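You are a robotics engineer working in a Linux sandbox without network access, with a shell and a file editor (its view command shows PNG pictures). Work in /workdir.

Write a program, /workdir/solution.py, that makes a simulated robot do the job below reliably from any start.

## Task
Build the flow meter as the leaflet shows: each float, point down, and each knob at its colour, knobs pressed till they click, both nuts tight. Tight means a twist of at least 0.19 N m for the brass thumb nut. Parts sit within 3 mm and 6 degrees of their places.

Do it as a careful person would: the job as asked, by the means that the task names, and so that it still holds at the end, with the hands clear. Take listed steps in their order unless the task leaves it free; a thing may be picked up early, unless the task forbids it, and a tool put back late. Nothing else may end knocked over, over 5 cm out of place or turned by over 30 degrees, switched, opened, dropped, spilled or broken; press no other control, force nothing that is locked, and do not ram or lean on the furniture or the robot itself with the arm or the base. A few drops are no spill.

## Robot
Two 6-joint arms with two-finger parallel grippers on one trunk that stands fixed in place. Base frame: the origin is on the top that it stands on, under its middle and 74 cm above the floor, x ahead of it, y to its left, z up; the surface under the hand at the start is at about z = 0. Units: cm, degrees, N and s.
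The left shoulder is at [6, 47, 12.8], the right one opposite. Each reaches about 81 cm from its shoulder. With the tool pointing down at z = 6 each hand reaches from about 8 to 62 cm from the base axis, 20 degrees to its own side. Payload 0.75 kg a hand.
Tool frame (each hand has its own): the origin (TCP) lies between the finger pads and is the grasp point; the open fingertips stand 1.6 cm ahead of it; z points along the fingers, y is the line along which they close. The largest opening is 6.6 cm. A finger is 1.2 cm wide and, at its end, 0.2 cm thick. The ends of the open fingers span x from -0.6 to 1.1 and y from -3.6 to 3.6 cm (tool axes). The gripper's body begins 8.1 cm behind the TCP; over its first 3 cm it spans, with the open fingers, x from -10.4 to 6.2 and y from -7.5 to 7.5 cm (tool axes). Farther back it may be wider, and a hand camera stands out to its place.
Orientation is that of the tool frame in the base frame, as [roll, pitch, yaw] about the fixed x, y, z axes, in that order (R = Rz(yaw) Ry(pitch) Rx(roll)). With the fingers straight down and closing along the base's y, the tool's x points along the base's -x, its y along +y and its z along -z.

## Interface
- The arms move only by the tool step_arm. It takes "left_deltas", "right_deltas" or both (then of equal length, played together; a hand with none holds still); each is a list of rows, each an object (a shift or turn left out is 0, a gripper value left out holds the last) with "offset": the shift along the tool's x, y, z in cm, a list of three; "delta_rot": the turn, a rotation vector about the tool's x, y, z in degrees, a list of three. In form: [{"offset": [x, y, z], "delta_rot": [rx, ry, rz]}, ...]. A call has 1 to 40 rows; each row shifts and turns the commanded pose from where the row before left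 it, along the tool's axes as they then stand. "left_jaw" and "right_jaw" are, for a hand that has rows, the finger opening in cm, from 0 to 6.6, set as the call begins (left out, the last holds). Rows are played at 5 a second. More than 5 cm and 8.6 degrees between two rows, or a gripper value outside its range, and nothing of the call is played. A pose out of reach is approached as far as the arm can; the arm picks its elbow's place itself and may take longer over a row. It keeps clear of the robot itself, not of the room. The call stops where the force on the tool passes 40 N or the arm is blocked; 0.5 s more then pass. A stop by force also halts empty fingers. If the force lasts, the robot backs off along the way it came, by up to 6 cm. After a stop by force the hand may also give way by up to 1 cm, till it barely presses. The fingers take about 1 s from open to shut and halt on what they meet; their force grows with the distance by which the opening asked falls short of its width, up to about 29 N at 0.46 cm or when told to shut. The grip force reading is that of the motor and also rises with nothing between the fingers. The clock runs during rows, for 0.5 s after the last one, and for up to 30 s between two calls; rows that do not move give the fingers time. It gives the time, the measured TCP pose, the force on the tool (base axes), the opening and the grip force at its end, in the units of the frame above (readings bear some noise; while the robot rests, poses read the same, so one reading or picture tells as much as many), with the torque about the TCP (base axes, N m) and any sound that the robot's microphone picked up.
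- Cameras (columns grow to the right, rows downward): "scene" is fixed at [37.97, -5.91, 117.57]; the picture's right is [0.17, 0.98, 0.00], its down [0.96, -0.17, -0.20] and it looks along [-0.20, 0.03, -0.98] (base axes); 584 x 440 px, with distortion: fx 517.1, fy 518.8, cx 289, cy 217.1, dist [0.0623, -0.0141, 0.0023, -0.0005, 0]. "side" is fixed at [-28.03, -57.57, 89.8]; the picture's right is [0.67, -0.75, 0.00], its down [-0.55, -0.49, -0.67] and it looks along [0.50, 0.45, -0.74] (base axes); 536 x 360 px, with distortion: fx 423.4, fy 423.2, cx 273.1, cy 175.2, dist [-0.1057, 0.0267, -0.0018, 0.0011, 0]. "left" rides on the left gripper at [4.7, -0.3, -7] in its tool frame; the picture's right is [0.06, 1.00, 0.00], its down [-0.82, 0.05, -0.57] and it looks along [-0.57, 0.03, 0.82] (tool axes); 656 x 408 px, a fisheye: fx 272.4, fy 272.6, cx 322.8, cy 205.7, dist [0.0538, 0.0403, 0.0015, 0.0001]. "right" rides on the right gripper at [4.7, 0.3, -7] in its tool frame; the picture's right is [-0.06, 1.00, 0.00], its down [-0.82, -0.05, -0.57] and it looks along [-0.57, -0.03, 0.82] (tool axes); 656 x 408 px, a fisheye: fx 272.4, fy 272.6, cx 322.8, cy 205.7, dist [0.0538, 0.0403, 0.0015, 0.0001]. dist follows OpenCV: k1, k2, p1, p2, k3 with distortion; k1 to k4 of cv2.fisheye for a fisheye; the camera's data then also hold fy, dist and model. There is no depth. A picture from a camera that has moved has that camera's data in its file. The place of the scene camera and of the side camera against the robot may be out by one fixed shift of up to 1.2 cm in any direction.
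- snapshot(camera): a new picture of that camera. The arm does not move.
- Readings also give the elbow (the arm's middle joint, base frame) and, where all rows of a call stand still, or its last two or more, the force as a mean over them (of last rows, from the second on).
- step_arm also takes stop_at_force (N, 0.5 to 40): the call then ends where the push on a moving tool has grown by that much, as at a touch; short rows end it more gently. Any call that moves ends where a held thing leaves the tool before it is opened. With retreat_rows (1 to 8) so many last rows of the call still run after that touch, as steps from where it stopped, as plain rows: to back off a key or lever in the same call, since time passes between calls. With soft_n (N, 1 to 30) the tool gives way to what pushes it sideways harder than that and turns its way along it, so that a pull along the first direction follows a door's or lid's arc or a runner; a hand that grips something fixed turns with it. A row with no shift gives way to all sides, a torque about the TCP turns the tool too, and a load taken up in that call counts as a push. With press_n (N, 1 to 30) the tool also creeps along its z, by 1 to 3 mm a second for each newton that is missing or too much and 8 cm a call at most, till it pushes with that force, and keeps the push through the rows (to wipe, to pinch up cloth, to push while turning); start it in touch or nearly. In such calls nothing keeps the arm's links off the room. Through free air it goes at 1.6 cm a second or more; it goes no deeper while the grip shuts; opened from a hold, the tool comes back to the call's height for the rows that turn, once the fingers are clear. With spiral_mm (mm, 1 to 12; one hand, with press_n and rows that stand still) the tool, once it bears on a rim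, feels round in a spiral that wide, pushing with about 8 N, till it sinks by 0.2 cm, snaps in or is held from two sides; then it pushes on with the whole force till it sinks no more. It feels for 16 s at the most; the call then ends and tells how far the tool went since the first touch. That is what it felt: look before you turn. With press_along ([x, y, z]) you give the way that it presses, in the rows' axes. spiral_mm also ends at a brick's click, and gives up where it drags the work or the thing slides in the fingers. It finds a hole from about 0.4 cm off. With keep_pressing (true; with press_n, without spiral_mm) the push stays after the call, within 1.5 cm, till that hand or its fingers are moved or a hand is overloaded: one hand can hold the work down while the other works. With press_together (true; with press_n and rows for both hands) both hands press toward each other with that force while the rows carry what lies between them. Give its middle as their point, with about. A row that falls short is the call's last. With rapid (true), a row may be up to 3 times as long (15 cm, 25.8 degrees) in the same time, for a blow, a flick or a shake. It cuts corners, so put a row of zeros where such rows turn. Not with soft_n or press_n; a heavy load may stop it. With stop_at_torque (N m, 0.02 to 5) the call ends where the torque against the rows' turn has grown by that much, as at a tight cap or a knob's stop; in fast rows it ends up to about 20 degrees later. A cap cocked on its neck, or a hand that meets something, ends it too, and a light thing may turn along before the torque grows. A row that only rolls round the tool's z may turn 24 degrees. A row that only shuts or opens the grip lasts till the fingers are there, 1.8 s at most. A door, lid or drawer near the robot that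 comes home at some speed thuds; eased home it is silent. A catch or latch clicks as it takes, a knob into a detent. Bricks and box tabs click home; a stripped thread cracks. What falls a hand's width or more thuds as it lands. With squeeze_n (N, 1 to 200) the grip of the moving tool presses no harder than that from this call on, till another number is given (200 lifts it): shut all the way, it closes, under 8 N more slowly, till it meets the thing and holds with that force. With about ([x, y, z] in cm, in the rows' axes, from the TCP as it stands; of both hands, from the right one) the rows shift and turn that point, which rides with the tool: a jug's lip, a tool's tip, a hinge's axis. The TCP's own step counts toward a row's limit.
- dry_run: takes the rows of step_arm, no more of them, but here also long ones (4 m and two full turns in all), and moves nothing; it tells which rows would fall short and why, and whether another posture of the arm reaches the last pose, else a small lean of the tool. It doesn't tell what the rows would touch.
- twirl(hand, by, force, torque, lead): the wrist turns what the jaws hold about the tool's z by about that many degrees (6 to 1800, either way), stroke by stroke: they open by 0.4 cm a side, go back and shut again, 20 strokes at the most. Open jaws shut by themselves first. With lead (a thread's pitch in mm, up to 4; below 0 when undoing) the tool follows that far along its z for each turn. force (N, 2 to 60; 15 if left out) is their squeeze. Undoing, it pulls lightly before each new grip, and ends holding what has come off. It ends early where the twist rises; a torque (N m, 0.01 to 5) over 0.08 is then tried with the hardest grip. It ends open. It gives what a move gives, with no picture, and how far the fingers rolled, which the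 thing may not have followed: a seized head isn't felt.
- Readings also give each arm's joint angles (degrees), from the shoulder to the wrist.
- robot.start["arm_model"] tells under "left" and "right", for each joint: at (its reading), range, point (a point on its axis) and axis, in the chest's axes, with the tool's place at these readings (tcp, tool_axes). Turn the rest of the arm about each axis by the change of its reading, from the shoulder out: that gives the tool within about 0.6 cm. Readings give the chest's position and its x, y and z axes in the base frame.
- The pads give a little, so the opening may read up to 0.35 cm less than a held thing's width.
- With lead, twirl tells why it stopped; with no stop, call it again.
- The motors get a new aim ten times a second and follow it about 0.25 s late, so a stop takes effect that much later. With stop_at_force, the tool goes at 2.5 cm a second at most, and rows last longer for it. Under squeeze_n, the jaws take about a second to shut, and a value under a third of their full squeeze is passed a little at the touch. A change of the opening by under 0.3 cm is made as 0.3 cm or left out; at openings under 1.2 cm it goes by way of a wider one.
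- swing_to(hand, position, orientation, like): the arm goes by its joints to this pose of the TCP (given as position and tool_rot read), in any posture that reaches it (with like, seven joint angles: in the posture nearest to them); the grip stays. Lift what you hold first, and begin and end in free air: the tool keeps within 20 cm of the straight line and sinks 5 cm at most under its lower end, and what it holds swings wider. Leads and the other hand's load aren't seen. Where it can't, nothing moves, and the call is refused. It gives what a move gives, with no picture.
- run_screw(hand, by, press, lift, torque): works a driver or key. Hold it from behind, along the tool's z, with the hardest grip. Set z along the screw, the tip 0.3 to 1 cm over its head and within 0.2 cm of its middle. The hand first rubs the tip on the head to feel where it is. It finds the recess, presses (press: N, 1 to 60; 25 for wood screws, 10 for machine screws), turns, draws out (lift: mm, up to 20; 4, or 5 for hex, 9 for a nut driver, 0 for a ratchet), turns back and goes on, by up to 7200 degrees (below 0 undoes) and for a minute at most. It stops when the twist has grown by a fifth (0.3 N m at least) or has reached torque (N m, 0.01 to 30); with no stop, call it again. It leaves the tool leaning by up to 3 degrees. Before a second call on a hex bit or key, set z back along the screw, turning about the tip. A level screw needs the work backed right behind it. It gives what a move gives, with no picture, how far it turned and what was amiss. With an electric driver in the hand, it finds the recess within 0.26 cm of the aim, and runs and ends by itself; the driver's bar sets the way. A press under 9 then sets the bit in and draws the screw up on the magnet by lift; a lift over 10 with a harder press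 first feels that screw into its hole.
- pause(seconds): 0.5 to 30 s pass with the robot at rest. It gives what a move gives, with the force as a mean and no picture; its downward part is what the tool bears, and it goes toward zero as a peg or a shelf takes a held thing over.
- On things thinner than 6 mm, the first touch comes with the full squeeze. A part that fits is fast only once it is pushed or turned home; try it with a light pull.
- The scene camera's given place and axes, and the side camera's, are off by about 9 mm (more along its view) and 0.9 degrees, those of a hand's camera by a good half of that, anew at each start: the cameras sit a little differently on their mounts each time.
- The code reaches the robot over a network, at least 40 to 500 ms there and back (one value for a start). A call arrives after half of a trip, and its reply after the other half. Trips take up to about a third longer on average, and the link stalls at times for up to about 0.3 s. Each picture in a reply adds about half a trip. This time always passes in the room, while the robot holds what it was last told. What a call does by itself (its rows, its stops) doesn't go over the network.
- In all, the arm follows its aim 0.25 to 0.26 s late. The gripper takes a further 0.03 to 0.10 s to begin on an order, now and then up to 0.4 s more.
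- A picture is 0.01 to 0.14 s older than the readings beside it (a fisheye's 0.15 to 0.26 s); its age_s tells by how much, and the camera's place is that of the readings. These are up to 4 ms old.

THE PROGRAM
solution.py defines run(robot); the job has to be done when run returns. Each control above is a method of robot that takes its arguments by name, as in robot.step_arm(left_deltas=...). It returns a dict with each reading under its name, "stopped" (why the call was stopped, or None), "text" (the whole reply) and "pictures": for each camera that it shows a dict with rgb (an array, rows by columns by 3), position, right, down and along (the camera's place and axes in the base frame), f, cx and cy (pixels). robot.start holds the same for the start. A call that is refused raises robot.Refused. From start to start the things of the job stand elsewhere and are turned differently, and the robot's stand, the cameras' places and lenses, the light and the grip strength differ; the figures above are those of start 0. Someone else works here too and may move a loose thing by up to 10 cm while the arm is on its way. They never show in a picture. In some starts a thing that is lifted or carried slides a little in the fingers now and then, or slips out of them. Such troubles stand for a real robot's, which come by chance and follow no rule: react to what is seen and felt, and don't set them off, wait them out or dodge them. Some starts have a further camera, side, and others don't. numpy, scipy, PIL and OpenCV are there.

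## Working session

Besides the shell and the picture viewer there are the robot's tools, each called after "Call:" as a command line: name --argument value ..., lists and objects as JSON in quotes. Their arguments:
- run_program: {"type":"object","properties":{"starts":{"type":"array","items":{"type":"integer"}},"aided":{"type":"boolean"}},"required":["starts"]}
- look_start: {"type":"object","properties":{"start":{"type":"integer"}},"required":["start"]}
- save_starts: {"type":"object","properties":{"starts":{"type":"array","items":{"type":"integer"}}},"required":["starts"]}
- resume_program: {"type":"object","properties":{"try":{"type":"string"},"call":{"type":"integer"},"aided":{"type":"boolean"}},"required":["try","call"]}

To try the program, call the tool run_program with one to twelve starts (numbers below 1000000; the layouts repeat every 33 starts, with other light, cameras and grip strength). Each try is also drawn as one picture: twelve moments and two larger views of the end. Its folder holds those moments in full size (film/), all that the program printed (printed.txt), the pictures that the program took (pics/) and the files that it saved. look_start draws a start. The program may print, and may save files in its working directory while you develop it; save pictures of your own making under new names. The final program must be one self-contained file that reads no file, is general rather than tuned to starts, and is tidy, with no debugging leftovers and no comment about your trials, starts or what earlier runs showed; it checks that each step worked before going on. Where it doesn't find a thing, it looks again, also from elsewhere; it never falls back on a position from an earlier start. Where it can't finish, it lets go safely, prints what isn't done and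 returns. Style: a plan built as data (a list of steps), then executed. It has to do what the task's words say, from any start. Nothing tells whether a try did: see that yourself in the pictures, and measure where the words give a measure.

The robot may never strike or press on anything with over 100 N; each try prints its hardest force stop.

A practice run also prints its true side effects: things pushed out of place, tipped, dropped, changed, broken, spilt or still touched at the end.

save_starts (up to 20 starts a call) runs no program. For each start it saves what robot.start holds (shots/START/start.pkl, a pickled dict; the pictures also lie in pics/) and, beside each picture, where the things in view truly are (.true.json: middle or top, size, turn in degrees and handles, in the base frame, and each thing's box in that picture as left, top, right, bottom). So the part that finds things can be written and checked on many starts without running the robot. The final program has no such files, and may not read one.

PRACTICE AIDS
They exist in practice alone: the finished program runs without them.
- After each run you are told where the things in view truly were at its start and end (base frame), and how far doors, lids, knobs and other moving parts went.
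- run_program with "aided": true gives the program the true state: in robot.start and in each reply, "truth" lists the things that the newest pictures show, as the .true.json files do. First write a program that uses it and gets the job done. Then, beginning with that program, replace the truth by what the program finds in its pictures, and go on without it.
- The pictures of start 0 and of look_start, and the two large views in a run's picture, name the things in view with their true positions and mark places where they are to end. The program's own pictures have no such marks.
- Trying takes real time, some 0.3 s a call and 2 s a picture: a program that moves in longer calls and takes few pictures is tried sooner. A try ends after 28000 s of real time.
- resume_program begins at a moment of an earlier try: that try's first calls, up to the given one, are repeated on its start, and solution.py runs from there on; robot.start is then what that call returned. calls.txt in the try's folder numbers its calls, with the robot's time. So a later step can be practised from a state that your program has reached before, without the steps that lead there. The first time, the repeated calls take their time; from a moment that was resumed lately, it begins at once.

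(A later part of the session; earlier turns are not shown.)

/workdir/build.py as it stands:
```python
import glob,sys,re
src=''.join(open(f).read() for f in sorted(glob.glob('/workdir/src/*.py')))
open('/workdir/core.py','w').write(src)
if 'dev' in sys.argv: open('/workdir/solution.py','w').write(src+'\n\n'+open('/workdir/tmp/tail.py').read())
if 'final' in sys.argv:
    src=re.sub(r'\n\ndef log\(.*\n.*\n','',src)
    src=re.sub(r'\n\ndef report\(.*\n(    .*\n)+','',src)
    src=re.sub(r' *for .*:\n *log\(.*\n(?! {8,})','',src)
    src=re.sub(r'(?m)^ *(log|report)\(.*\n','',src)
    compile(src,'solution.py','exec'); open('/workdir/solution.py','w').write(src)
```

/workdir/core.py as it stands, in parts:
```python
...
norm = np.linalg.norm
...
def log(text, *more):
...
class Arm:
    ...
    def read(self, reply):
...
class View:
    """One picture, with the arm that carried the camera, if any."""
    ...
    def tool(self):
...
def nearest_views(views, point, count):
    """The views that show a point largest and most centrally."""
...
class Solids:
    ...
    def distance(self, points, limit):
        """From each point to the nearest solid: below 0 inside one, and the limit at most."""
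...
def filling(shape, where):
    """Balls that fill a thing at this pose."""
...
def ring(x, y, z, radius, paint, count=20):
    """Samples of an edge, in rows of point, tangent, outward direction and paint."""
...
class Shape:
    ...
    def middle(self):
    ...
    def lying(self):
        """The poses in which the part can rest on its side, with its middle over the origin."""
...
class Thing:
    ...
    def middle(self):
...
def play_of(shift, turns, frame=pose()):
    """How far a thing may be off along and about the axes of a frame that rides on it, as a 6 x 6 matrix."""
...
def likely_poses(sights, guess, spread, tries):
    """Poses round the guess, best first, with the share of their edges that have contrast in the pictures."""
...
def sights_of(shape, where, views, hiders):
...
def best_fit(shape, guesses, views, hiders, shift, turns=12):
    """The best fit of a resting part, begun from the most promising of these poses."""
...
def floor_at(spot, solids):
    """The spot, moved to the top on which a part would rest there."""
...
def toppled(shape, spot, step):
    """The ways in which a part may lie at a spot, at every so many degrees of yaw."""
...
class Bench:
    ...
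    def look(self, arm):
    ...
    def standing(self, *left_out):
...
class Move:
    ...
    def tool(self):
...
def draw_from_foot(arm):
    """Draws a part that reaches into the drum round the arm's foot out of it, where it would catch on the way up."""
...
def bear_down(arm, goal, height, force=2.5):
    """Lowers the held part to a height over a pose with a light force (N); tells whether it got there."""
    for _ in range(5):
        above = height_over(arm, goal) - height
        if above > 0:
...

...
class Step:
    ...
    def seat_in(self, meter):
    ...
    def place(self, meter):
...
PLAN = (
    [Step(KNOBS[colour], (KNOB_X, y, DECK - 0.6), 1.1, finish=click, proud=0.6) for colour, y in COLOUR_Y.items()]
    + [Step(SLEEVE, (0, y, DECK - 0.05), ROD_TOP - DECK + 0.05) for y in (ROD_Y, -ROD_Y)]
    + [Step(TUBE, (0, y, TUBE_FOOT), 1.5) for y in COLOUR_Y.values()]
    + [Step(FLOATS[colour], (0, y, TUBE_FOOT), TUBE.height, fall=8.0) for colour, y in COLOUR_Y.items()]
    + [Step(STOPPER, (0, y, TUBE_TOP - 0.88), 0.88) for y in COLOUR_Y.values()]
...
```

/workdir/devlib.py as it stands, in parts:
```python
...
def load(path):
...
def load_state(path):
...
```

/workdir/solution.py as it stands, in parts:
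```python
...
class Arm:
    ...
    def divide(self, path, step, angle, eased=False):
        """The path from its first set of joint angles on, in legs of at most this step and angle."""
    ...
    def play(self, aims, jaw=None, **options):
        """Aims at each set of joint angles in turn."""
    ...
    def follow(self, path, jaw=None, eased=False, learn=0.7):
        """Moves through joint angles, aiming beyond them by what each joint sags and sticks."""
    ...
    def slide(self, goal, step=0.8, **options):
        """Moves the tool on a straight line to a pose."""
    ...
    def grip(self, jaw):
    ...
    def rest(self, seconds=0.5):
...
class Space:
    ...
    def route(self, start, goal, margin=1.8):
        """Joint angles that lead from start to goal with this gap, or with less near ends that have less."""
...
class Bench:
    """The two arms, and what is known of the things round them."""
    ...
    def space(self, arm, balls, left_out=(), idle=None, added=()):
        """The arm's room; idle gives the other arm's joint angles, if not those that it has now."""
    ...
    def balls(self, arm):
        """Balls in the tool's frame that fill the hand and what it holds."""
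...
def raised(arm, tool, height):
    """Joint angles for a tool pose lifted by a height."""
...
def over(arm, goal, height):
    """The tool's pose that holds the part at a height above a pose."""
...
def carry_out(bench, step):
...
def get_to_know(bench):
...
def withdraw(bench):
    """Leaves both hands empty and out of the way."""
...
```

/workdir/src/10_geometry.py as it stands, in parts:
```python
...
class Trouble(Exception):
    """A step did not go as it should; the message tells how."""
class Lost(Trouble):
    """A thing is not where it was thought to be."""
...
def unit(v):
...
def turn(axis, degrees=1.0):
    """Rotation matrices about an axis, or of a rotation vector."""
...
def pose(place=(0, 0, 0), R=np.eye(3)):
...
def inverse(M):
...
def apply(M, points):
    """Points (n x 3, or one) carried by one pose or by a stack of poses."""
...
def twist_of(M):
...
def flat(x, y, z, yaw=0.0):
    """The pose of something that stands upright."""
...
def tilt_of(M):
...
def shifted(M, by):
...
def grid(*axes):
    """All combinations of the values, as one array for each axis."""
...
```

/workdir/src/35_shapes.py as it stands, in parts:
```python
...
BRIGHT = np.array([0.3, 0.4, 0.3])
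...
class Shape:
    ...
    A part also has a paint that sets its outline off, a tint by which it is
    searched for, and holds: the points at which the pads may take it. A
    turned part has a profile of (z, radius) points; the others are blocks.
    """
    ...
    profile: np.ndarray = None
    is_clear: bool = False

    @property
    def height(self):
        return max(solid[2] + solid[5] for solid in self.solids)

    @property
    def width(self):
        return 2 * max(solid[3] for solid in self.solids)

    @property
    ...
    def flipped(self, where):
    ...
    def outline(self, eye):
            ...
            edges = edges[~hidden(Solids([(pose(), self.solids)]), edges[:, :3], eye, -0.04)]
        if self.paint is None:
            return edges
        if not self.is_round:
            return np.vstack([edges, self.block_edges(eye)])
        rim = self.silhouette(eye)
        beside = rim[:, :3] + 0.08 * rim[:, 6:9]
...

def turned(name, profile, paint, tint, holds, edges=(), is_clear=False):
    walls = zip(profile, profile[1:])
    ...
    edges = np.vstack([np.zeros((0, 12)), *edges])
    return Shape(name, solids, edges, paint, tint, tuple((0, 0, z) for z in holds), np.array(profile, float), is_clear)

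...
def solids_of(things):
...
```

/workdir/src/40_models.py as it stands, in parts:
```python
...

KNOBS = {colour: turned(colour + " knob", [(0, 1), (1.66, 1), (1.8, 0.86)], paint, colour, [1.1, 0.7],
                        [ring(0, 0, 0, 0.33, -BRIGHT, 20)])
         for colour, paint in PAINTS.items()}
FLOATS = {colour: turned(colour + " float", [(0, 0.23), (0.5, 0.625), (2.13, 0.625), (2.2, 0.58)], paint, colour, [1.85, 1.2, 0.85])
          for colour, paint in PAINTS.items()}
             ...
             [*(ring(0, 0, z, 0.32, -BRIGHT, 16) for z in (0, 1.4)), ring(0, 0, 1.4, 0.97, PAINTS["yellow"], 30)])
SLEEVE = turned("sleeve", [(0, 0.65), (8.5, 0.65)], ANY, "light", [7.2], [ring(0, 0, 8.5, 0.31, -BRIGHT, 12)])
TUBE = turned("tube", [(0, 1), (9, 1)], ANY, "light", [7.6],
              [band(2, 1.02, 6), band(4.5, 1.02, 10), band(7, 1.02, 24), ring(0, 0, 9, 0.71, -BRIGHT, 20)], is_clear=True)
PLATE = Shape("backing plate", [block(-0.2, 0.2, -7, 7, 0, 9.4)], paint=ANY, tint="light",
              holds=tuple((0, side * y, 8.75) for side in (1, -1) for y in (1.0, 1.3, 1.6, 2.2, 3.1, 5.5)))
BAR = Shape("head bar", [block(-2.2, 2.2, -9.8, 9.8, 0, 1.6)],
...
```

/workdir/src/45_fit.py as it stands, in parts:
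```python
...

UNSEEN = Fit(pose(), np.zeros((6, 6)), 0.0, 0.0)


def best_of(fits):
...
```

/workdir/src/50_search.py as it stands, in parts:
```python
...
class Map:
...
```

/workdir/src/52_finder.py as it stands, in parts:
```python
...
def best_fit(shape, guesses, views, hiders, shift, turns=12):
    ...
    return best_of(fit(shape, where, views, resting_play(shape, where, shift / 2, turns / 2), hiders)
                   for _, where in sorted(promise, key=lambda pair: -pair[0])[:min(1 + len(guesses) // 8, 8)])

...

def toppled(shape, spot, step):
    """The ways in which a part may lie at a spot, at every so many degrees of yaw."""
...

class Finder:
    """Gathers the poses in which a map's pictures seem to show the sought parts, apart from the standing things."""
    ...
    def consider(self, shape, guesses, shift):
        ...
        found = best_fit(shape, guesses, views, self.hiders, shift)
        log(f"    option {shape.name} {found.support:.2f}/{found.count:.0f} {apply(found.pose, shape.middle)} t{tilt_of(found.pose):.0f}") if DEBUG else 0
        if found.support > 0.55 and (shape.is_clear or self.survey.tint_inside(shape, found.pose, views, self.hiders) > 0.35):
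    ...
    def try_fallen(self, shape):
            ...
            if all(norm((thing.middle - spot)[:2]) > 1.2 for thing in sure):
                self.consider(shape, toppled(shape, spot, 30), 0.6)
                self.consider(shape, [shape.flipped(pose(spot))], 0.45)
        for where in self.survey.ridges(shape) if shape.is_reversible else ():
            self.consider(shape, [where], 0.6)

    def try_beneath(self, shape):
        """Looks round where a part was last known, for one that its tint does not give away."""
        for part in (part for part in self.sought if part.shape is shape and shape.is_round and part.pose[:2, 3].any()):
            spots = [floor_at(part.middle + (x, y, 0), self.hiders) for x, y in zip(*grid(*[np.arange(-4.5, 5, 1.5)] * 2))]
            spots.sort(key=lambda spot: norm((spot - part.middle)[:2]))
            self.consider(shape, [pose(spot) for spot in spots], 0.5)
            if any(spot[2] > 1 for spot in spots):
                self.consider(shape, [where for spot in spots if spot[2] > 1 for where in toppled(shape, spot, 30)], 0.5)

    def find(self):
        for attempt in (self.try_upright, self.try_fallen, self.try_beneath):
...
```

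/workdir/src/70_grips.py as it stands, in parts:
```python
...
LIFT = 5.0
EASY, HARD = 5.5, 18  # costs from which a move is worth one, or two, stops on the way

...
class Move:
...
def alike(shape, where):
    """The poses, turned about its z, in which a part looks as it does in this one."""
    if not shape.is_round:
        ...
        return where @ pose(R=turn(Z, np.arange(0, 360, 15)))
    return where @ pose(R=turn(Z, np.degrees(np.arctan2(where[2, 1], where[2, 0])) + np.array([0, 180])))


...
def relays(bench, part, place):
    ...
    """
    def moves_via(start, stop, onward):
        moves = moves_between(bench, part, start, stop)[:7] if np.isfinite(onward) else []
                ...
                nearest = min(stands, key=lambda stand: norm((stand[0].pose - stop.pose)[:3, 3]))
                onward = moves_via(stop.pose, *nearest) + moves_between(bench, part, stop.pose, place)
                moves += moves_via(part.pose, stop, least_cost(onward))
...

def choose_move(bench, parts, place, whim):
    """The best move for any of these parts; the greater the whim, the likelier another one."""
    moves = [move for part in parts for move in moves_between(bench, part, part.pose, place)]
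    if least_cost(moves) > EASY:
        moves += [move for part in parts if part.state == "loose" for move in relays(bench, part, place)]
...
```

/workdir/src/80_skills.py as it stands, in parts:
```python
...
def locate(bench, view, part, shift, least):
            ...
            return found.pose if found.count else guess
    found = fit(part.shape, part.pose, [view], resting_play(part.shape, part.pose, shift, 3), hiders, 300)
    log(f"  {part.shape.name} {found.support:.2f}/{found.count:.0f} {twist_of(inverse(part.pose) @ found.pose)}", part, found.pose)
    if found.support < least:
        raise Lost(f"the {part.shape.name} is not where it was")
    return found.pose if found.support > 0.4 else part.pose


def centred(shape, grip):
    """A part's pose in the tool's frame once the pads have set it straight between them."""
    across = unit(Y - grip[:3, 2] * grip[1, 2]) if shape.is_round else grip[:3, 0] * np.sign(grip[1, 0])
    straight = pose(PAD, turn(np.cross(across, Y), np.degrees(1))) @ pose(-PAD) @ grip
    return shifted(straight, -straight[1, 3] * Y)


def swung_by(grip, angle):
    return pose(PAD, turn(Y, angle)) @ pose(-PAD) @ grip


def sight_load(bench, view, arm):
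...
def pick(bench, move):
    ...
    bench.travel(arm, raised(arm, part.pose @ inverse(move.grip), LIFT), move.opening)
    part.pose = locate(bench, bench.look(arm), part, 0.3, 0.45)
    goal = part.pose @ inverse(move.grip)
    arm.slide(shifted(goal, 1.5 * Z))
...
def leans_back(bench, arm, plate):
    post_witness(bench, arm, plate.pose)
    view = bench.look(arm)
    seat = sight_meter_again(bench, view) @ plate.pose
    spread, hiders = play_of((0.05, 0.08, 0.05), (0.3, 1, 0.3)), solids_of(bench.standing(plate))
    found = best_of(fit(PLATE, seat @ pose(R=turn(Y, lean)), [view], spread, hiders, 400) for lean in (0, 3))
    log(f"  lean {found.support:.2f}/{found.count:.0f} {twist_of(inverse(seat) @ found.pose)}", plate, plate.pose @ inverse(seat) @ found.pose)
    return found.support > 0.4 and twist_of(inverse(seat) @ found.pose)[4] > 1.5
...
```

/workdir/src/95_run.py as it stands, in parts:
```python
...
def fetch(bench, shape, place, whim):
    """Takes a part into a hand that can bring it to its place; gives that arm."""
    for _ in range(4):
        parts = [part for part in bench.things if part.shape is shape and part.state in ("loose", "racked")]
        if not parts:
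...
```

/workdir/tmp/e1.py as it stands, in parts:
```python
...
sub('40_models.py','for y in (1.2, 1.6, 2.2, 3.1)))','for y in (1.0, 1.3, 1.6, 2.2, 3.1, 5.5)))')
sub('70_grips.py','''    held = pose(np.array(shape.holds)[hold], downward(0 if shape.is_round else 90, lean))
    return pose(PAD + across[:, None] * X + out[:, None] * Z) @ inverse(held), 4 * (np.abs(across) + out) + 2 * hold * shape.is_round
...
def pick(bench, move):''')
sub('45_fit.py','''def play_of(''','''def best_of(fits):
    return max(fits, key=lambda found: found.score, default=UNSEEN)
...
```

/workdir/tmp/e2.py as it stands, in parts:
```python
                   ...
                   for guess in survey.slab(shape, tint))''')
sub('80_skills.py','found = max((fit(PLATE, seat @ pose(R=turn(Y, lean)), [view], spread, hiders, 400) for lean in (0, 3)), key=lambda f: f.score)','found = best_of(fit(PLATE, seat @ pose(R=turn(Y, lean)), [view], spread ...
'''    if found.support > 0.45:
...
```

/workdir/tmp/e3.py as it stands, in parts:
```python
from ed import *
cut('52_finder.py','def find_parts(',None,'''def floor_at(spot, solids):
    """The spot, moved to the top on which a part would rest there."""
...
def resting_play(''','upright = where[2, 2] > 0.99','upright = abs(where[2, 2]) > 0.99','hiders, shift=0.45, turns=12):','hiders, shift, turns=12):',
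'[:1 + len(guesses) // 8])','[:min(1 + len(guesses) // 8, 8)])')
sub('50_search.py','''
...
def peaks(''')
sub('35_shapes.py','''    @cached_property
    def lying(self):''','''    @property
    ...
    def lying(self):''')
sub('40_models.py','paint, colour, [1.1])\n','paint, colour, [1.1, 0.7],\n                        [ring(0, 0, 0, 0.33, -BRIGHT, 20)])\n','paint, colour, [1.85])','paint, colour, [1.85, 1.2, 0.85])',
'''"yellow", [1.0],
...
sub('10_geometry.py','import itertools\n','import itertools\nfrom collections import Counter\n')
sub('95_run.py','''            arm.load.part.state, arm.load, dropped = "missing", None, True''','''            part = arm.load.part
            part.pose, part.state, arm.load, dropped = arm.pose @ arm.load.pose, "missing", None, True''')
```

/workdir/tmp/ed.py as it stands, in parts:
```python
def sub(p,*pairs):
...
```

```bash
cd /workdir && python3 tmp/fq.py "core.DEBUG='tube|plate|sleeve'" 031_start7 031_start12 | cut -c1-70 | awk '{printf "%s;", $0} /031_/{print ""}' | sed 's/ option //g'
```

```text
tube 0.11/51 [41.51 37.97 4.99] t0;tube 0.16/75 [42.6 32.81 4.93] t0;tube 0.16/71 [43.19 27.3 4.86] t0;sleeve 0.75/131 [ 33.37 -10.94 4.96] t1;sleeve 0.17/30 [ 36.88 -28.26 4.95] t1;tube 0.37/158 [ 49.61 -19.27 0.92] t90;tube 0.31/91 [40.32 12.31 0.91] t87;tube 0.28/118 [ 48.97 -14.29 1.02] t92;tube 0.21/111 [11.09 2.83 0.98] t88;tube 0.16/74 [22.43 5.42 0.91] t94;tube 0.16/80 [ 17.01 -60.59 0.96] t91;sleeve 0.47/79 [ 50.74 -19.27 0.67] t93;sleeve 0.58/69 [40.12 11.75 0.59] t91;sleeve 0.28/61 [10.59 3.16 0.63] t83;sleeve 0.38/77 [ 16.75 -60.34 0.74] t94;sleeve 0.34/74 [ 22.77 -60.58 0.58] t91;sleeve 0.29/55 [ 36.69 -60.76 0.64] t91;tube 0.20/51 [34.25 18.48 5.05] t0;tube 0.22/86 [33.65 18.45 4.58] t101;tube 0.20/96 [32.48 14.6 7.88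] t0;tube 0.31/152 [32.38 10.82 4.45] t91;tube 0.42/221 [41.99 34.12 6.79] t0;tube 0.20/92 [44.5 36.51 3.28] t86;sleeve 0.48/110 [ 33.39 -10.91 6.36] t0;sleeve 0.50/53 [ 38.01 -13. 2.79] t100;sleeve 0.36/14 [ 40.36 -19.12 4.33] t0;sleeve 0.56/24 [ 41.4 -21.55 2.88] t86;031_start7 36s: ok sleeve t0 s0.75; BAD sleeve [40. 12. 1.] e24.0 t91/;
tube 0.12/56 [40.3 35.58 4.85] t0;tube 0.43/198 [38.76 30.3 5.02] t0;tube 0.12/54 [36.96 25.12 4.87] t0;sleeve 0.14/24 [38.12 -8.04 4.84] t1;sleeve 0.17/30 [ 39.28 -25.64 4.91] t0;backing plate 0.42/104 [ 42.7 -16.42 5.52] t1;tube 0.36/165 [41.23 16.17 0.89] t92;tube 0.23/78 [36.58 -2.69 1.05] t97;tube 0.12/60 [ 29.14 -60.62 0.97] t90;tube 0.19/98 [ 40.02 -60.83 0.97] t87;tube 0.09/13 [ 44.48 -12.98 1.02] t92;tube 0.15/63 [ 62.32 -61.01 1.03] t90;sleeve 0.43/73 [41.08 16.11 0.61] t79;sleeve 0.32/68 [ 23.05 -60.4 0.79] t94;sleeve 0.34/56 [ 62.4 -60.78 0.58] t80;sleeve 0.21/28 [ 13.23 -63.6 0.58] t96;sleeve 0.16/11 [ 44.73 -12.76 0.64] t98;sleeve 0.00/0 [0. 0. 4.25] t0;tube 0.45/236 [39.15 27.66 6.71] t0;tube 0.21/103 [34.1 22.45 3.31] t93;tube 0.21/103 [29.82 15.59 8.03] t0;tube 0.34/160 [31.49 10.99 4.56] t88;tube 0.45/237 [39.17 27.64 6.73] t0;tube 0.27/142 [40.56 33.61 3.38] t93;sleeve 0.27/63 [37.92 -8.11 6.44] t0;sleeve 0.50/93 [ 33.75 -11.63 2.77] t89;sleeve 0.74/164 [ 40.06 -17.4 6.52] t0;sleeve 0.30/45 [ 34.48 -20.65 2.7 ] t103;031_start12 25s: ok sleeve t0 s0.74; nut [ 31. -39. 1.] t0 s0.82; nut ;
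```

```bash
cd /workdir/tmp && cat > e4.py <<'E'
from ed import *
sub('52_finder.py','''                self.consider(shape, [shape.flipped(pose(spot))], 0.45)
''','','''        log(f"    option''','''        found = replace(found, support=found.support / shape.clarity)
        log(f"    option''')
sub('35_shapes.py','''    is_clear: bool = False

''','''    is_clear: bool = False
    clarity: float = 1.0

''','''    searched for, and holds: the points at which the pads may take it. A
    turned part has a profile of (z, radius) points; the others are blocks.''','''    searched for, and holds: the points at which the pads may take it. Its
    clarity tells how well its edges show from afar. A turned part has a
    profile of (z, radius) points; the others are blocks.''',
'edges=(), is_clear=False):','edges=(), **traits):','np.array(profile, float), is_clear)','np.array(profile, float), **traits)')
sub('40_models.py','-BRIGHT, 12)])\nTUBE','-BRIGHT, 12)], clarity=0.8)\nTUBE','is_clear=True)','\n              is_clear=True, clarity=0.48)','tint="light",\n','tint="light", clarity=0.65,\n')
sub('40_models.py',', \n',',\n')
cut('80_skills.py','    found = fit(part.shape, part.pose, [view], resting_play(part.shape, part.pose, shift, 3), hiders, 300)','def centred(','''    found = fit(part.shape, part.pose, [view], resting_play(part.shape, part.pose, shift, 3), hiders, 300)
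    log(f"  {part.shape.name} {found.support:.2f}/{found.count:.0f} {twist_of(inverse(part.pose) @ found.pose)}", part, found.pose)
    if found.support < least * part.shape.clarity:
        raise Lost(f"the {part.shape.name} is not where it was")
    return found.pose if found.support > 0.4 * part.shape.clarity else part.pose


def check_way_round(bench, view, part):
    """Makes sure that a small part, whose ends look much alike from afar, is not taken by its foot for its top."""
    as_thought, reversed_ = (fit(part.shape, where, [view], resting_play(part.shape, where, 0.25, 4), solids_of(bench.standing(part)), 400)
                             for where in (part.pose, part.shape.flipped(part.pose)))
    log(f"  way round {as_thought.support:.2f}/{as_thought.count:.0f} {reversed_.support:.2f}/{reversed_.count:.0f} {reversed_.evidence - as_thought.evidence:.1f}")
    if reversed_.evidence > as_thought.evidence + 2:
        part.pose = reversed_.pose
        raise Trouble(f"the {part.shape.name} is the other way round")


''')
sub('80_skills.py','''    part.pose = locate(bench, bench.look(arm), part, 0.3, 0.45)
''','''    view = bench.look(arm)
    part.pose = locate(bench, view, part, 0.3, 0.45)
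    if part.shape in LOOSE and part.shape is not STOPPER:
        check_way_round(bench, view, part)
''')
sub('45_fit.py','''

UNSEEN =''','''
    @property
    def evidence(self):
        """The number of edges that were found, less a share of those that were looked for."""
        return self.count * (1 - 0.4 / max(self.support, 1e-6))


UNSEEN =''')
E
python3 e4.py; cd ..; python3 build.py; python3 tmp/fq.py pass
cat > tmp/q12.py <<'E'
# flip evidence on first looks of nominal picks
from ds import *
import re
core.log=lambda *a: None
R={}
for run in sorted(os.path.basename(p) for p in glob.glob('runs/033_*')+glob.glob('runs/024_*')) if (os:=__import__('os')) else 0:
    st,calls=load('runs/'+run); L=open(f'runs/{run}/log.txt').read().splitlines()
    for f in states(run):
        b,k,n=load_state(f); sh=PLAN[k].shape
        if sh not in LOOSE or sh is STOPPER: continue
        arms={a.side:a for a in b.arms}
        for i in range(n,min(n+14,len(calls))):
            nm,kw,r=calls[i]
            if isinstance(r,str): continue
            if nm=='snapshot':
                v=View(r['pictures'][kw['camera']],arms[kw['camera']]); p=min([t for t in b.things if t.shape is sh and t.state=='loose'],key=lambda t:norm(t.middle-v.tool[:3,3]))
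                try: p.pose=locate(b,v,p,.3,.45)
                except Lost: break
                out=[]; core.log=lambda t,*a: out.append(t)
                try: check_way_round(b,v,p)
                except Trouble: print(run,k,out)
                core.log=lambda *a: None; R.setdefault(sh.name.split()[-1],[]).append(float(out[0].split()[-1])); break
            elif 'left_position' in r:
                for a in arms.values(): a.read(r)
for k,v in R.items(): print(k,len(v),np.sort(v)[::-1][:8],np.median(v))
E
python3 tmp/q12.py
```

```text
031_start0 26s: ok tube t0 s0.86; ok sleeve t0 s0.92; ok sleeve t90 s0.71; BAD blue knob [25. 29. 1.] e0.2 t0/180 s0.78/104; nut [ 21. -56. 1.] t0 s0.66; nut [ 57. -27. 1.] t0 s0.57; MISS tube [41.8 27.8 3.2] t90; MISS tube [38.8 11.4 4.5] t0; MISS plate [ 43.1 -22.3 6.9] t0
031_start7 31s: ok tube t0 s0.88; BAD tube [ 50. -19. 1.] e5.5 t90/90 s0.77/158; BAD tube [32. 11. 4.] e8.8 t91/90 s0.65/152; ok sleeve t0 s0.94; BAD sleeve [40. 12. 1.] e24.0 t91/0 s0.72/69; BAD backing plate [ 39. -19. 5.] e0.7 t0/5 s0.00/0; BAD head bar [ 7. -15. 1.] e0.5 t0/0 s0.00/0; nut [ 2. -28. 1.] t0 s0.69; MISS tube [ 49.2 -13.8 1. ] t90; MISS tube [40.3 12.2 1. ] t90; MISS sleeve [ 50.7 -19.3 0.6] t90; MISS knob [ 1.8 -6. 1. ] t90
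031_start12 25s: ok tube t0 s0.95; ok tube t0 s0.90; ok tube t90 s0.75; ok sleeve t0 s0.93; BAD sleeve [ 34. -12. 3.] e8.1 t89/110 s0.63/93; BAD backing plate [ 43. -16. 6.] e0.6 t1/7 s0.64/104; nut [ 31. -39. 1.] t0 s0.82; nut [ 20. -43. 1.] t0 s0.69; MISS sleeve [37.3 -4.4 2. ] t110; MISS knob [-7.1 -3.3 1. ] t90
031_start16 29s: ok tube t0 s0.96; ok tube t90 s1.03; ok tube t90 s0.74; ok sleeve t90 s0.78; BAD sleeve [ 34. -14. 3.] e10.3 t85/90 s0.70/111; BAD red knob [19. 14. 1.] e0.1 t1/180 s0.79/105; BAD red float [29. 21. 2.] e0.2 t0/180 s0.81/85; BAD blue float [36. 18. 1.] e0.1 t0/180 s0.86/91; nut [ 16. -14. 2.] t0 s0.79; nut [ 43. -34. 1.] t0 s0.59; MISS stopper [43. 4.9 1.1] t90; MISS sleeve [ 29.4 -25.5 5.7] t14; MISS plate [38. 1.9 1.4] t75
knob 68 [-8.6 -8.7 -9.1 -9.1 -9.2 -9.2 -9.3 -9.3] -10.5
float 67 [ 0.4 -0.1 -0.3 -0.5 -0.6 -1.  -1.1 -1.2] -3.3
nut 37 [ -7.2 -21.  -21.5 -21.5 -21.6 -21.9 -22.  -22.9] -26.9
```

```bash
cd /workdir && grep -h "DROP tube\|DROP backing" runs/031_start0/log.txt | cut -c1-70; python3 tmp/fq.py "core.DEBUG='tube|plate'" 031_start0 | cut -c1-70 | awk '{printf "%s;", $0} /031_/{print ""}' | sed 's/ option //g'
```

```text
 209   414 DROP tube at [38.76 11.36 21.02] ['heard: thud']
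 225   438 DROP tube at [43.24 21.84 17.41] ['heard: thud']
 241   459 DROP tube at [43.82 20.04  7.53] []
 345   619 DROP backing plate at [ 43.37 -20.69  11.48] []
tube 0.15/32 [43.11 31.19 4.89] t0;tube 0.19/42 [43.29 25.46 4.99] t1;tube 0.86/171 [43.56 20.19 4.95] t0;backing plate 0.45/86 [ 42.16 -29.64 5.39] t0;tube 0.54/122 [45.64 -9.47 1.11] t97;tube 0.37/73 [ 39.42 -13.35 0.89] t97;tube 0.39/79 [-7.91 13.92 0.94] t98;tube 0.35/79 [ -8.05 -14.24 0.93] t94;tube 0.32/81 [-7.97 31.08 0.92] t88;tube 0.29/71 [ -8.15 -32.07 0.88] t84;tube 0.40/77 [33.61 9.4 5. ] t0;tube 0.53/115 [33.98 5.86 4.59] t90;tube 0.70/158 [43.31 20.37 6.78] t0;tube 0.55/128 [40.04 19.35 3.4 ] t75;tube 0.68/153 [43.37 20.3 6.7 ] t1;tube 0.67/147 [45.58 18.1 3.33] t83;031_start0 26s: ok tube t0 s0.86; ok sleeve t0 s0.92; ok sleeve t90 s0;
```

```bash
cd /workdir && cat > tmp/q13.py <<'E'
from fd import *
b,V,T=dataset('031_start0'); sv=Map(V[:20]); H=solids_of([t for t in b.things if t.state=='fixed'])
for t in T:
    if 'tube' in t['name'] and t['centre'][2]!=5.1:
        vs=nearest_views(V[:20],t['c'],3); spot=floor_at(t['c'],H)
        G=toppled(TUBE,spot,30) if t['tilt']>10 else [pose(spot)]
        f=best_fit(TUBE,G,vs,H,.5); print(t['c'],f.support/.48,apply(f.pose,TUBE.middle),[ (round(g.support/.48,2)) for g in (best_fit(TUBE,G,[v],H,.5) for v in vs)],[likely_poses(sights_of(TUBE,f.pose,vs,H),f.pose,play_of(.5,.1),250)[1][0]])
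E
python3 tmp/q13.py
```

```text
[41.77 27.77  3.2 ] 0.6381804276649929 [42.37 27.85  3.27] [np.float64(0.69), np.float64(0.8), np.float64(0.62)] [np.float64(0.36136295540037594)]
[38.77 11.37  4.5 ] 0.8735155098410708 [38.9  11.25  4.52] [np.float64(0.96), np.float64(1.18), np.float64(0.57)] [np.float64(0.26152070356091806)]
```

```bash
cd /workdir/tmp && cat > e5.py <<'E'
from ed import *
cut('52_finder.py','    def try_beneath(','    def find(','''    def try_beneath(self, shape):
        """Looks round where a part was last known, for one that stands where its tint does not give it away."""
        for part in self.sought:
            if part.shape is shape and shape.is_round and shape.tint == "light" and part.pose[:2, 3].any():
                for x, y in zip(*grid(*[np.arange(-3, 4, 1.2)] * 2)):
                    self.consider(shape, [pose(floor_at(part.middle + (x, y, 0), self.hiders))], 0.4)

''')
cut('52_finder.py','def toppled(','class Finder','')
sub('52_finder.py','self.consider(shape, toppled(shape, spot, 30), 0.6)','self.consider(shape, [flat(*spot, yaw) @ rest for rest in shape.lying for yaw in range(0, 360, 30)], 0.6)',
'[:min(1 + len(guesses) // 8, 8)])','[:1 + len(guesses) // 8])')
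sub('40_models.py','paint, colour, [1.85, 1.2, 0.85])','paint, colour,\n                         [1.85, 1.2, 0.85], [ring(0, 0, 0, 0.23, BRIGHT, 12)])')
sub('70_grips.py','''    return where @ pose(R=turn(Z, np.degrees(np.arctan2(where[2, 1], where[2, 0])) + np.array([0, 180])))
''','''    turned_ = where @ pose(R=turn(Z, np.degrees(np.arctan2(where[2, 1], where[2, 0])) + np.array([0, 180])))
    return np.vstack([turned_, shape.flipped(turned_)]) if shape.is_reversible else turned_
''','"""The poses, turned about its z, in which a part looks as it does in this one."""','"""The poses in which a part looks as it does in this one."""',
'''    moves = [move for part in parts for move in moves_between(bench, part, part.pose, place)]
''','''    moves = [move for part in parts if not hides_its_ends(part) for move in moves_between(bench, part, part.pose, place)]
''','''def choose_move(''','''def hides_its_ends(part):
    """Whether it is a knob on its side, which shows its top or its bore only once it is stood up."""
    return part.shape in KNOBS.values() and 10 < tilt_of(part.pose) < 170


def choose_move(''',
'''                onward = moves_via(stop.pose, *nearest) + moves_between(bench, part, stop.pose, place)''','''                onward = moves_via(stop.pose, *nearest) + moves_between(bench, part, stop.pose, place)''')
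sub('95_run.py','for _ in range(4):\n        parts','for _ in range(5):\n        parts')
E
python3 e5.py; cd ..; python3 build.py; python3 tmp/fq.py pass | cut -c1-900; python3 tmp/q12.py; cat tmp/tail.py; cat > tmp/p2.py <<'E'
# planning for fallen parts
from p1 import *
rng=np.random.default_rng(1)
for s in map(int,sys.argv[1:]):
  for k,how in ((0,'lie'),(1,'inv'),(3,'lie'),(5,'lie'),(5,'top'),(8,'lie'),(9,'inv'),(11,'lie'),(16,'lie'),(16,'inv')):
    b=truth_bench(s); t0=time.time()
    for st in PLAN[:k]:
        c=[t for t in b.things if t.shape is st.shape and t.state!='placed']
        if c: c[0].pose=st.seat_in(b.meter); c[0].state='placed'
    st=PLAN[k]; c=[t for t in b.things if t.shape is st.shape and t.state!='placed']
    if not c: continue
    t=c[0]; H=solids_of(b.standing(t)+b.fixed[1:])
    while how!='top':
        w=flat(*(t.middle[:2]+rng.normal(0,6,2)),0,rng.uniform(0,360))@(t.shape.lying[0] if how=='lie' else t.shape.flipped(pose())); B=filling(t.shape,w)
        if (H.distance(B[:,:3],3)-B[:,3]).min()>.5: break
    t.pose=w if how!='top' else shifted(t.pose,(.5,.5,1.8)); t.state='loose'; out='%s %s %s: '%(t.shape.name,how,t.middle[:2].round())
    for n in range(5):
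        try: m=choose_move(b,[t],st.place(b.meter),0)
        except Trouble: out+='NONE'; break
        out+='%s%.0f,%.0f/%.0f h%.1f'%(m.arm.side[0].upper(),180-tilt_of(m.tool),180-tilt_of(m.place.pose@inverse(m.grip)),m.cost,apply(inverse(m.grip),PAD)[2])
        if m.is_final: break
        t.pose=m.place.pose; out+=' >t%.0f '%tilt_of(t.pose)
    print(s,out,'%.0fs'%(time.time()-t0),flush=True)
E
cd tmp; (python3 p2.py 21 > p2a.txt &  python3 p2.py 27 > p2b.txt; wait); cat p2a.txt p2b.txt
```

```text
031_start0 22s: ok tube t0 s1.01; ok tube t0 s0.86; BAD tube [40. 11. 5.] e1.7 t0/0 s0.55/109; ok sleeve t0 s0.93; ok sleeve t90 s0.71; BAD blue knob [25. 29. 1.] e0.2 t0/180 s0.78/104; BAD red float [50. 14. 1.] e0.5 t91/90 s0.65/86; nut [ 21. -56. 1.] t0 s0.63; nut [ 57. -27. 1.] t0 s0.57; MISS tube [41.8 27.8 3.2] t90; MISS float [31.4 18. 0.6] t90; MISS plate [ 43.1 -22.3 6.9] t0
031_start7 23s: ok tube t0 s0.88; BAD tube [ 50. -19. 1.] e5.5 t90/90 s0.77/158; BAD tube [ 49. -14. 1.] e0.6 t92/90 s0.58/118; ok sleeve t0 s0.94; BAD sleeve [40. 12. 1.] e24.0 t91/0 s0.72/69; BAD backing plate [ 39. -19. 5.] e0.7 t0/5 s0.00/0; BAD head bar [ 7. -15. 1.] e0.5 t0/0 s0.00/0; nut [ 2. -28. 1.] t0 s0.69; MISS float [16.7 18.7 0.6] t90; MISS float [30.7 33. 0.6] t90; MISS tube [40.3 12.2 1. ] t90; MISS float [25.7 41.8 0.6] t90; MISS sleeve [ 50.7 -19.3 0.6] t90; MISS knob [ 1.8 -6. 1. ] t90
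031_start12 16s: ok tube t0 s0.99; ok tube t0 s0.90; ok tube t90 s0.75; ok sleeve t0 s0.93; BAD backing plate [ 43. -16. 6.] e0.6 t1/7 s0.64/104; nut [ 31. -39. 1.] t0 s0.82; nut [ 20. -43. 1.] t0 s0.69; MISS float [24.6 23. 0.6] t90; MISS sleeve [37.3 -4.4 2. ] t110; MISS knob [-7.1 -3.3 1. ] t90
031_start16 20s: ok tube t0 s0.96; ok tube t90 s1.03; ok tube t90 s0.74; ok sleeve t90 s0.78; BAD red knob [19. 14. 1.] e0.1 t1/180 s0.79/105; BAD red float [29. 21. 2.] e0.2 t0/180 s0.81/85; BAD blue float [36. 18. 1.] e0.1 t0/180 s0.86/91; nut [ 43. -34. 1.] t0 s0.59; MISS stopper [43. 4.9 1.1] t90; MISS sleeve [ 29.4 -25.5 5.7] t14; MISS plate [38. 1.9 1.4] t75
knob 68 [-8.6 -8.7 -9.1 -9.1 -9.2 -9.2 -9.3 -9.3] -10.5
float 67 [-4.3 -4.9 -5.  -5.3 -5.4 -5.7 -5.9 -6. ] -8.1
nut 37 [ -7.2 -21.  -21.5 -21.5 -21.6 -21.9 -22.  -22.9] -26.9
import sys, time; sys.path.insert(0,'/workdir')
import devlib
np.set_printoptions(precision=2,suppress=True,linewidth=200)
_run,_carry_out=run,carry_out
def run(robot):
    devlib.dev_run(globals(),robot)
Still running in the background as job /tmp/bash_jobs.1000/94790ea3e644 (pid 10786).
```

```bash
cd /workdir/tmp && cat > e6.py <<'E'
from ed import *
sub('35_shapes.py','''        if self.paint is None:
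            return edges
''','''        if self.paint is None:
            return edges
        if self.is_round and abs(unit(eye - self.middle)[2]) < 0.45:  # the rings on its ends are seen edge on
            edges = edges[edges[:, 8] != 0]
''')
E
python3 e6.py; cd ..; python3 build.py; cat tmp/p2a.txt tmp/p2b.txt
```

```text
21 red knob lie [17. 25.]: L45,45/14 h1.3 >t0 L0,0/1 h1.1 8s
21 yellow knob inv [19. 39.]: L45,45/27 h0.5 >t90 L52,37/15 h1.3 >t0 L0,0/1 h1.1 149s
21 sleeve lie [32. -4.]: R38,52/13 h7.2 8s
21 tube lie [25. 33.]: L38,52/12 h7.6 7s
21 tube top [41. 44.]: L0,0/1 h7.6 1s
21 red float lie [34. 52.]: L30,60/21 h1.8 >t0 L0,0/1 h1.9 105s
21 yellow float inv [32. 46.]: L52,38/37 h0.9 >t90 L52,38/17 h1.9 226s
27 red knob lie [18. 16.]: L45,45/16 h1.3 >t0 L0,0/1 h1.1 6s
27 yellow knob inv [ 1. 34.]: L45,45/28 h0.5 >t90 R45,45/17 h1.3 >t0 R0,0/1 h1.1 99s
27 sleeve lie [ 25. -17.]: R45,45/13 h7.2 5s
27 tube lie [28. 41.]: L45,45/10 h7.6 4s
27 tube top [30. 33.]: L0,0/1 h7.6 1s
27 red float lie [35. 37.]: L30,60/21 h1.8 >t0 L0,0/1 h1.9 90s
27 yellow float inv [20. 27.]: L52,38/37 h0.9 >t90 L52,38/15 h1.9 271s
```

```bash
kill -- -$(cat /tmp/bash_jobs.1000/94790ea3e644/pid); cd /workdir/tmp && cat > e7.py <<'E'
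from ed import *
cut('70_grips.py','''    def moves_via(start, stop, onward):''','def hides_its_ends','''    def followed_by(moves, onward):
        return [replace(move, cost=move.cost + onward + 2, is_final=False) for move in moves[:7] if np.isfinite(onward)]

    def moves_via(start, stop, onward):
        return followed_by(moves_between(bench, part, start, stop), onward) if np.isfinite(onward) else []

    stands = [(stop, least_cost(moves_between(bench, part, stop.pose, place))) for stop in stops_for(bench, part, False)]
    moves = [move for stand in stands for move in moves_via(part.pose, *stand)]
    if stands and part.shape.is_round and tilt_of(part.pose) > 10 and least_cost(moves) > HARD:
        lays = [(stop, moves_between(bench, part, part.pose, stop)) for stop in stops_for(bench, part, True)]
        for stop, there in sorted((lay for lay in lays if lay[1]), key=lambda lay: least_cost(lay[1]))[:8]:
            nearest = min(stands, key=lambda stand: norm((stand[0].pose - stop.pose)[:3, 3]))
            moves += followed_by(there, least_cost(moves_via(stop.pose, *nearest)))
    return moves


''')
sub('70_grips.py','EASY, HARD = 5.5, 18','EASY, HARD = 5.5, 25')
E
python3 e7.py; cd ..; python3 build.py; cat > tmp/slip_tail.py <<'E'
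KINDS=[(0,5,11),(1,8,16),(2,3,9),(4,10,17),(6,12,16),(7,8,13),(0,9,17),(3,6,15),(1,10,11),(2,4,7),(5,9,16),(8,12,14)]
def _slips(rec):
    import os,re
    G=globals(); n=int(re.search(r'start(\d+)',os.getcwd()).group(1)); todo=set(DROPS.get(n,())); rng=np.random.default_rng(n); now=[0]
    bench=Bench(rec); get_to_know(bench); _pick=pick
    def pick2(bench,move):
        _pick(bench,move)
        if now[0] not in todo: return
        todo.discard(now[0]); arm=move.arm; part=move.part
        if rng.random()<.6:
            arm.slide(shifted(arm.pose,-rng.uniform(0,2)*Z)); path=arm.divide([arm.joints,raised(arm,arm.pose,1)],1,3)
        else:
            way=bench.space(arm,bench.balls(arm),added=[bench.unseen]).route(arm.joints,raised(arm,over(arm,move.place.pose,0),move.place.entry+2.5))
            path=arm.divide([arm.joints,*way],3.5,6.5,True); k=int(rng.uniform(.05,.6)*len(path))+1
            arm.follow(path[:k]); path=path[k:k+2]
        at=apply(arm.pose@arm.load.pose,part.shape.middle)
        arm.play(path+arm.sag,min(arm.opening+.6,6.6),stop_at_force=40); arm.rest(1); arm.grip(0)
        log(f'DROP {part.shape.name} at {at} {arm.sounds}'); raise Trouble('injected slip')
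    G['pick']=pick2; skip=set()
    for k,step in enumerate(PLAN):
        if k in skip: continue
        now[0]=k
        try: carry_out(bench,step)
        except Trouble as t:
            log(f'FAIL {k} {t}'); print('FAIL',k); withdraw(bench)
            if k in (3,4,15): break
            skip|={k+3,k+6} if k in (5,6,7) else {18} if k==14 else set()
            for p in bench.things:
                if p.state=='missing': p.state='held'
    withdraw(bench)
DROPS=dict(zip(STARTS,KINDS))
_run=_slips
E
python3 build.py dev; echo "STARTS=[120,121,124,125,126,130,131,140,146,128,142,122]" >> solution.py; cat tmp/slip_tail.py >> solution.py; python3 -c "
print([s%33 for s in [120,121,124,125,126,130,131,140,146,128,142,122]])"; python3 tmp/fq.py pass | grep -o "MISS float[^;]*\|BAD [a-z]* float[^;]*"; cd tmp; timeout 400 python3 p2.py 27 | tail -5
```

```text
[21, 22, 25, 26, 27, 31, 32, 8, 14, 29, 10, 23]
BAD red float [50. 14. 1.] e0.5 t89/90 s0.73/88
BAD red float [29. 21. 2.] e0.2 t0/180 s0.81/85
BAD blue float [36. 18. 1.] e0.1 t0/180 s0.86/91
27 red float lie [35. 37.]: L30,60/21 h1.8 >t0 L0,0/1 h1.9 3s
27 yellow float inv [20. 27.]: L52,38/38 h0.9 >t90 L52,38/15 h1.9 81s
27 stopper lie [ 45. -32.]: R1,1/110 h1.4 >t106 R46,60/14 h1.4 7s
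27 nut lie [ 15. -32.]: R0,0/19 h1.0 >t90 R45,45/10 h1.0 8s
27 nut inv [ 10. -33.]: R45,45/33 h0.4 >t90 R45,45/10 h1.0 28s
```

```bash
cd /workdir && python3 build.py dev; echo "STARTS=[120,140,124,125,126,130,128,131,146,121,142,122]" >> solution.py; cat tmp/slip_tail.py >> solution.py
```

```text
(no output)
```

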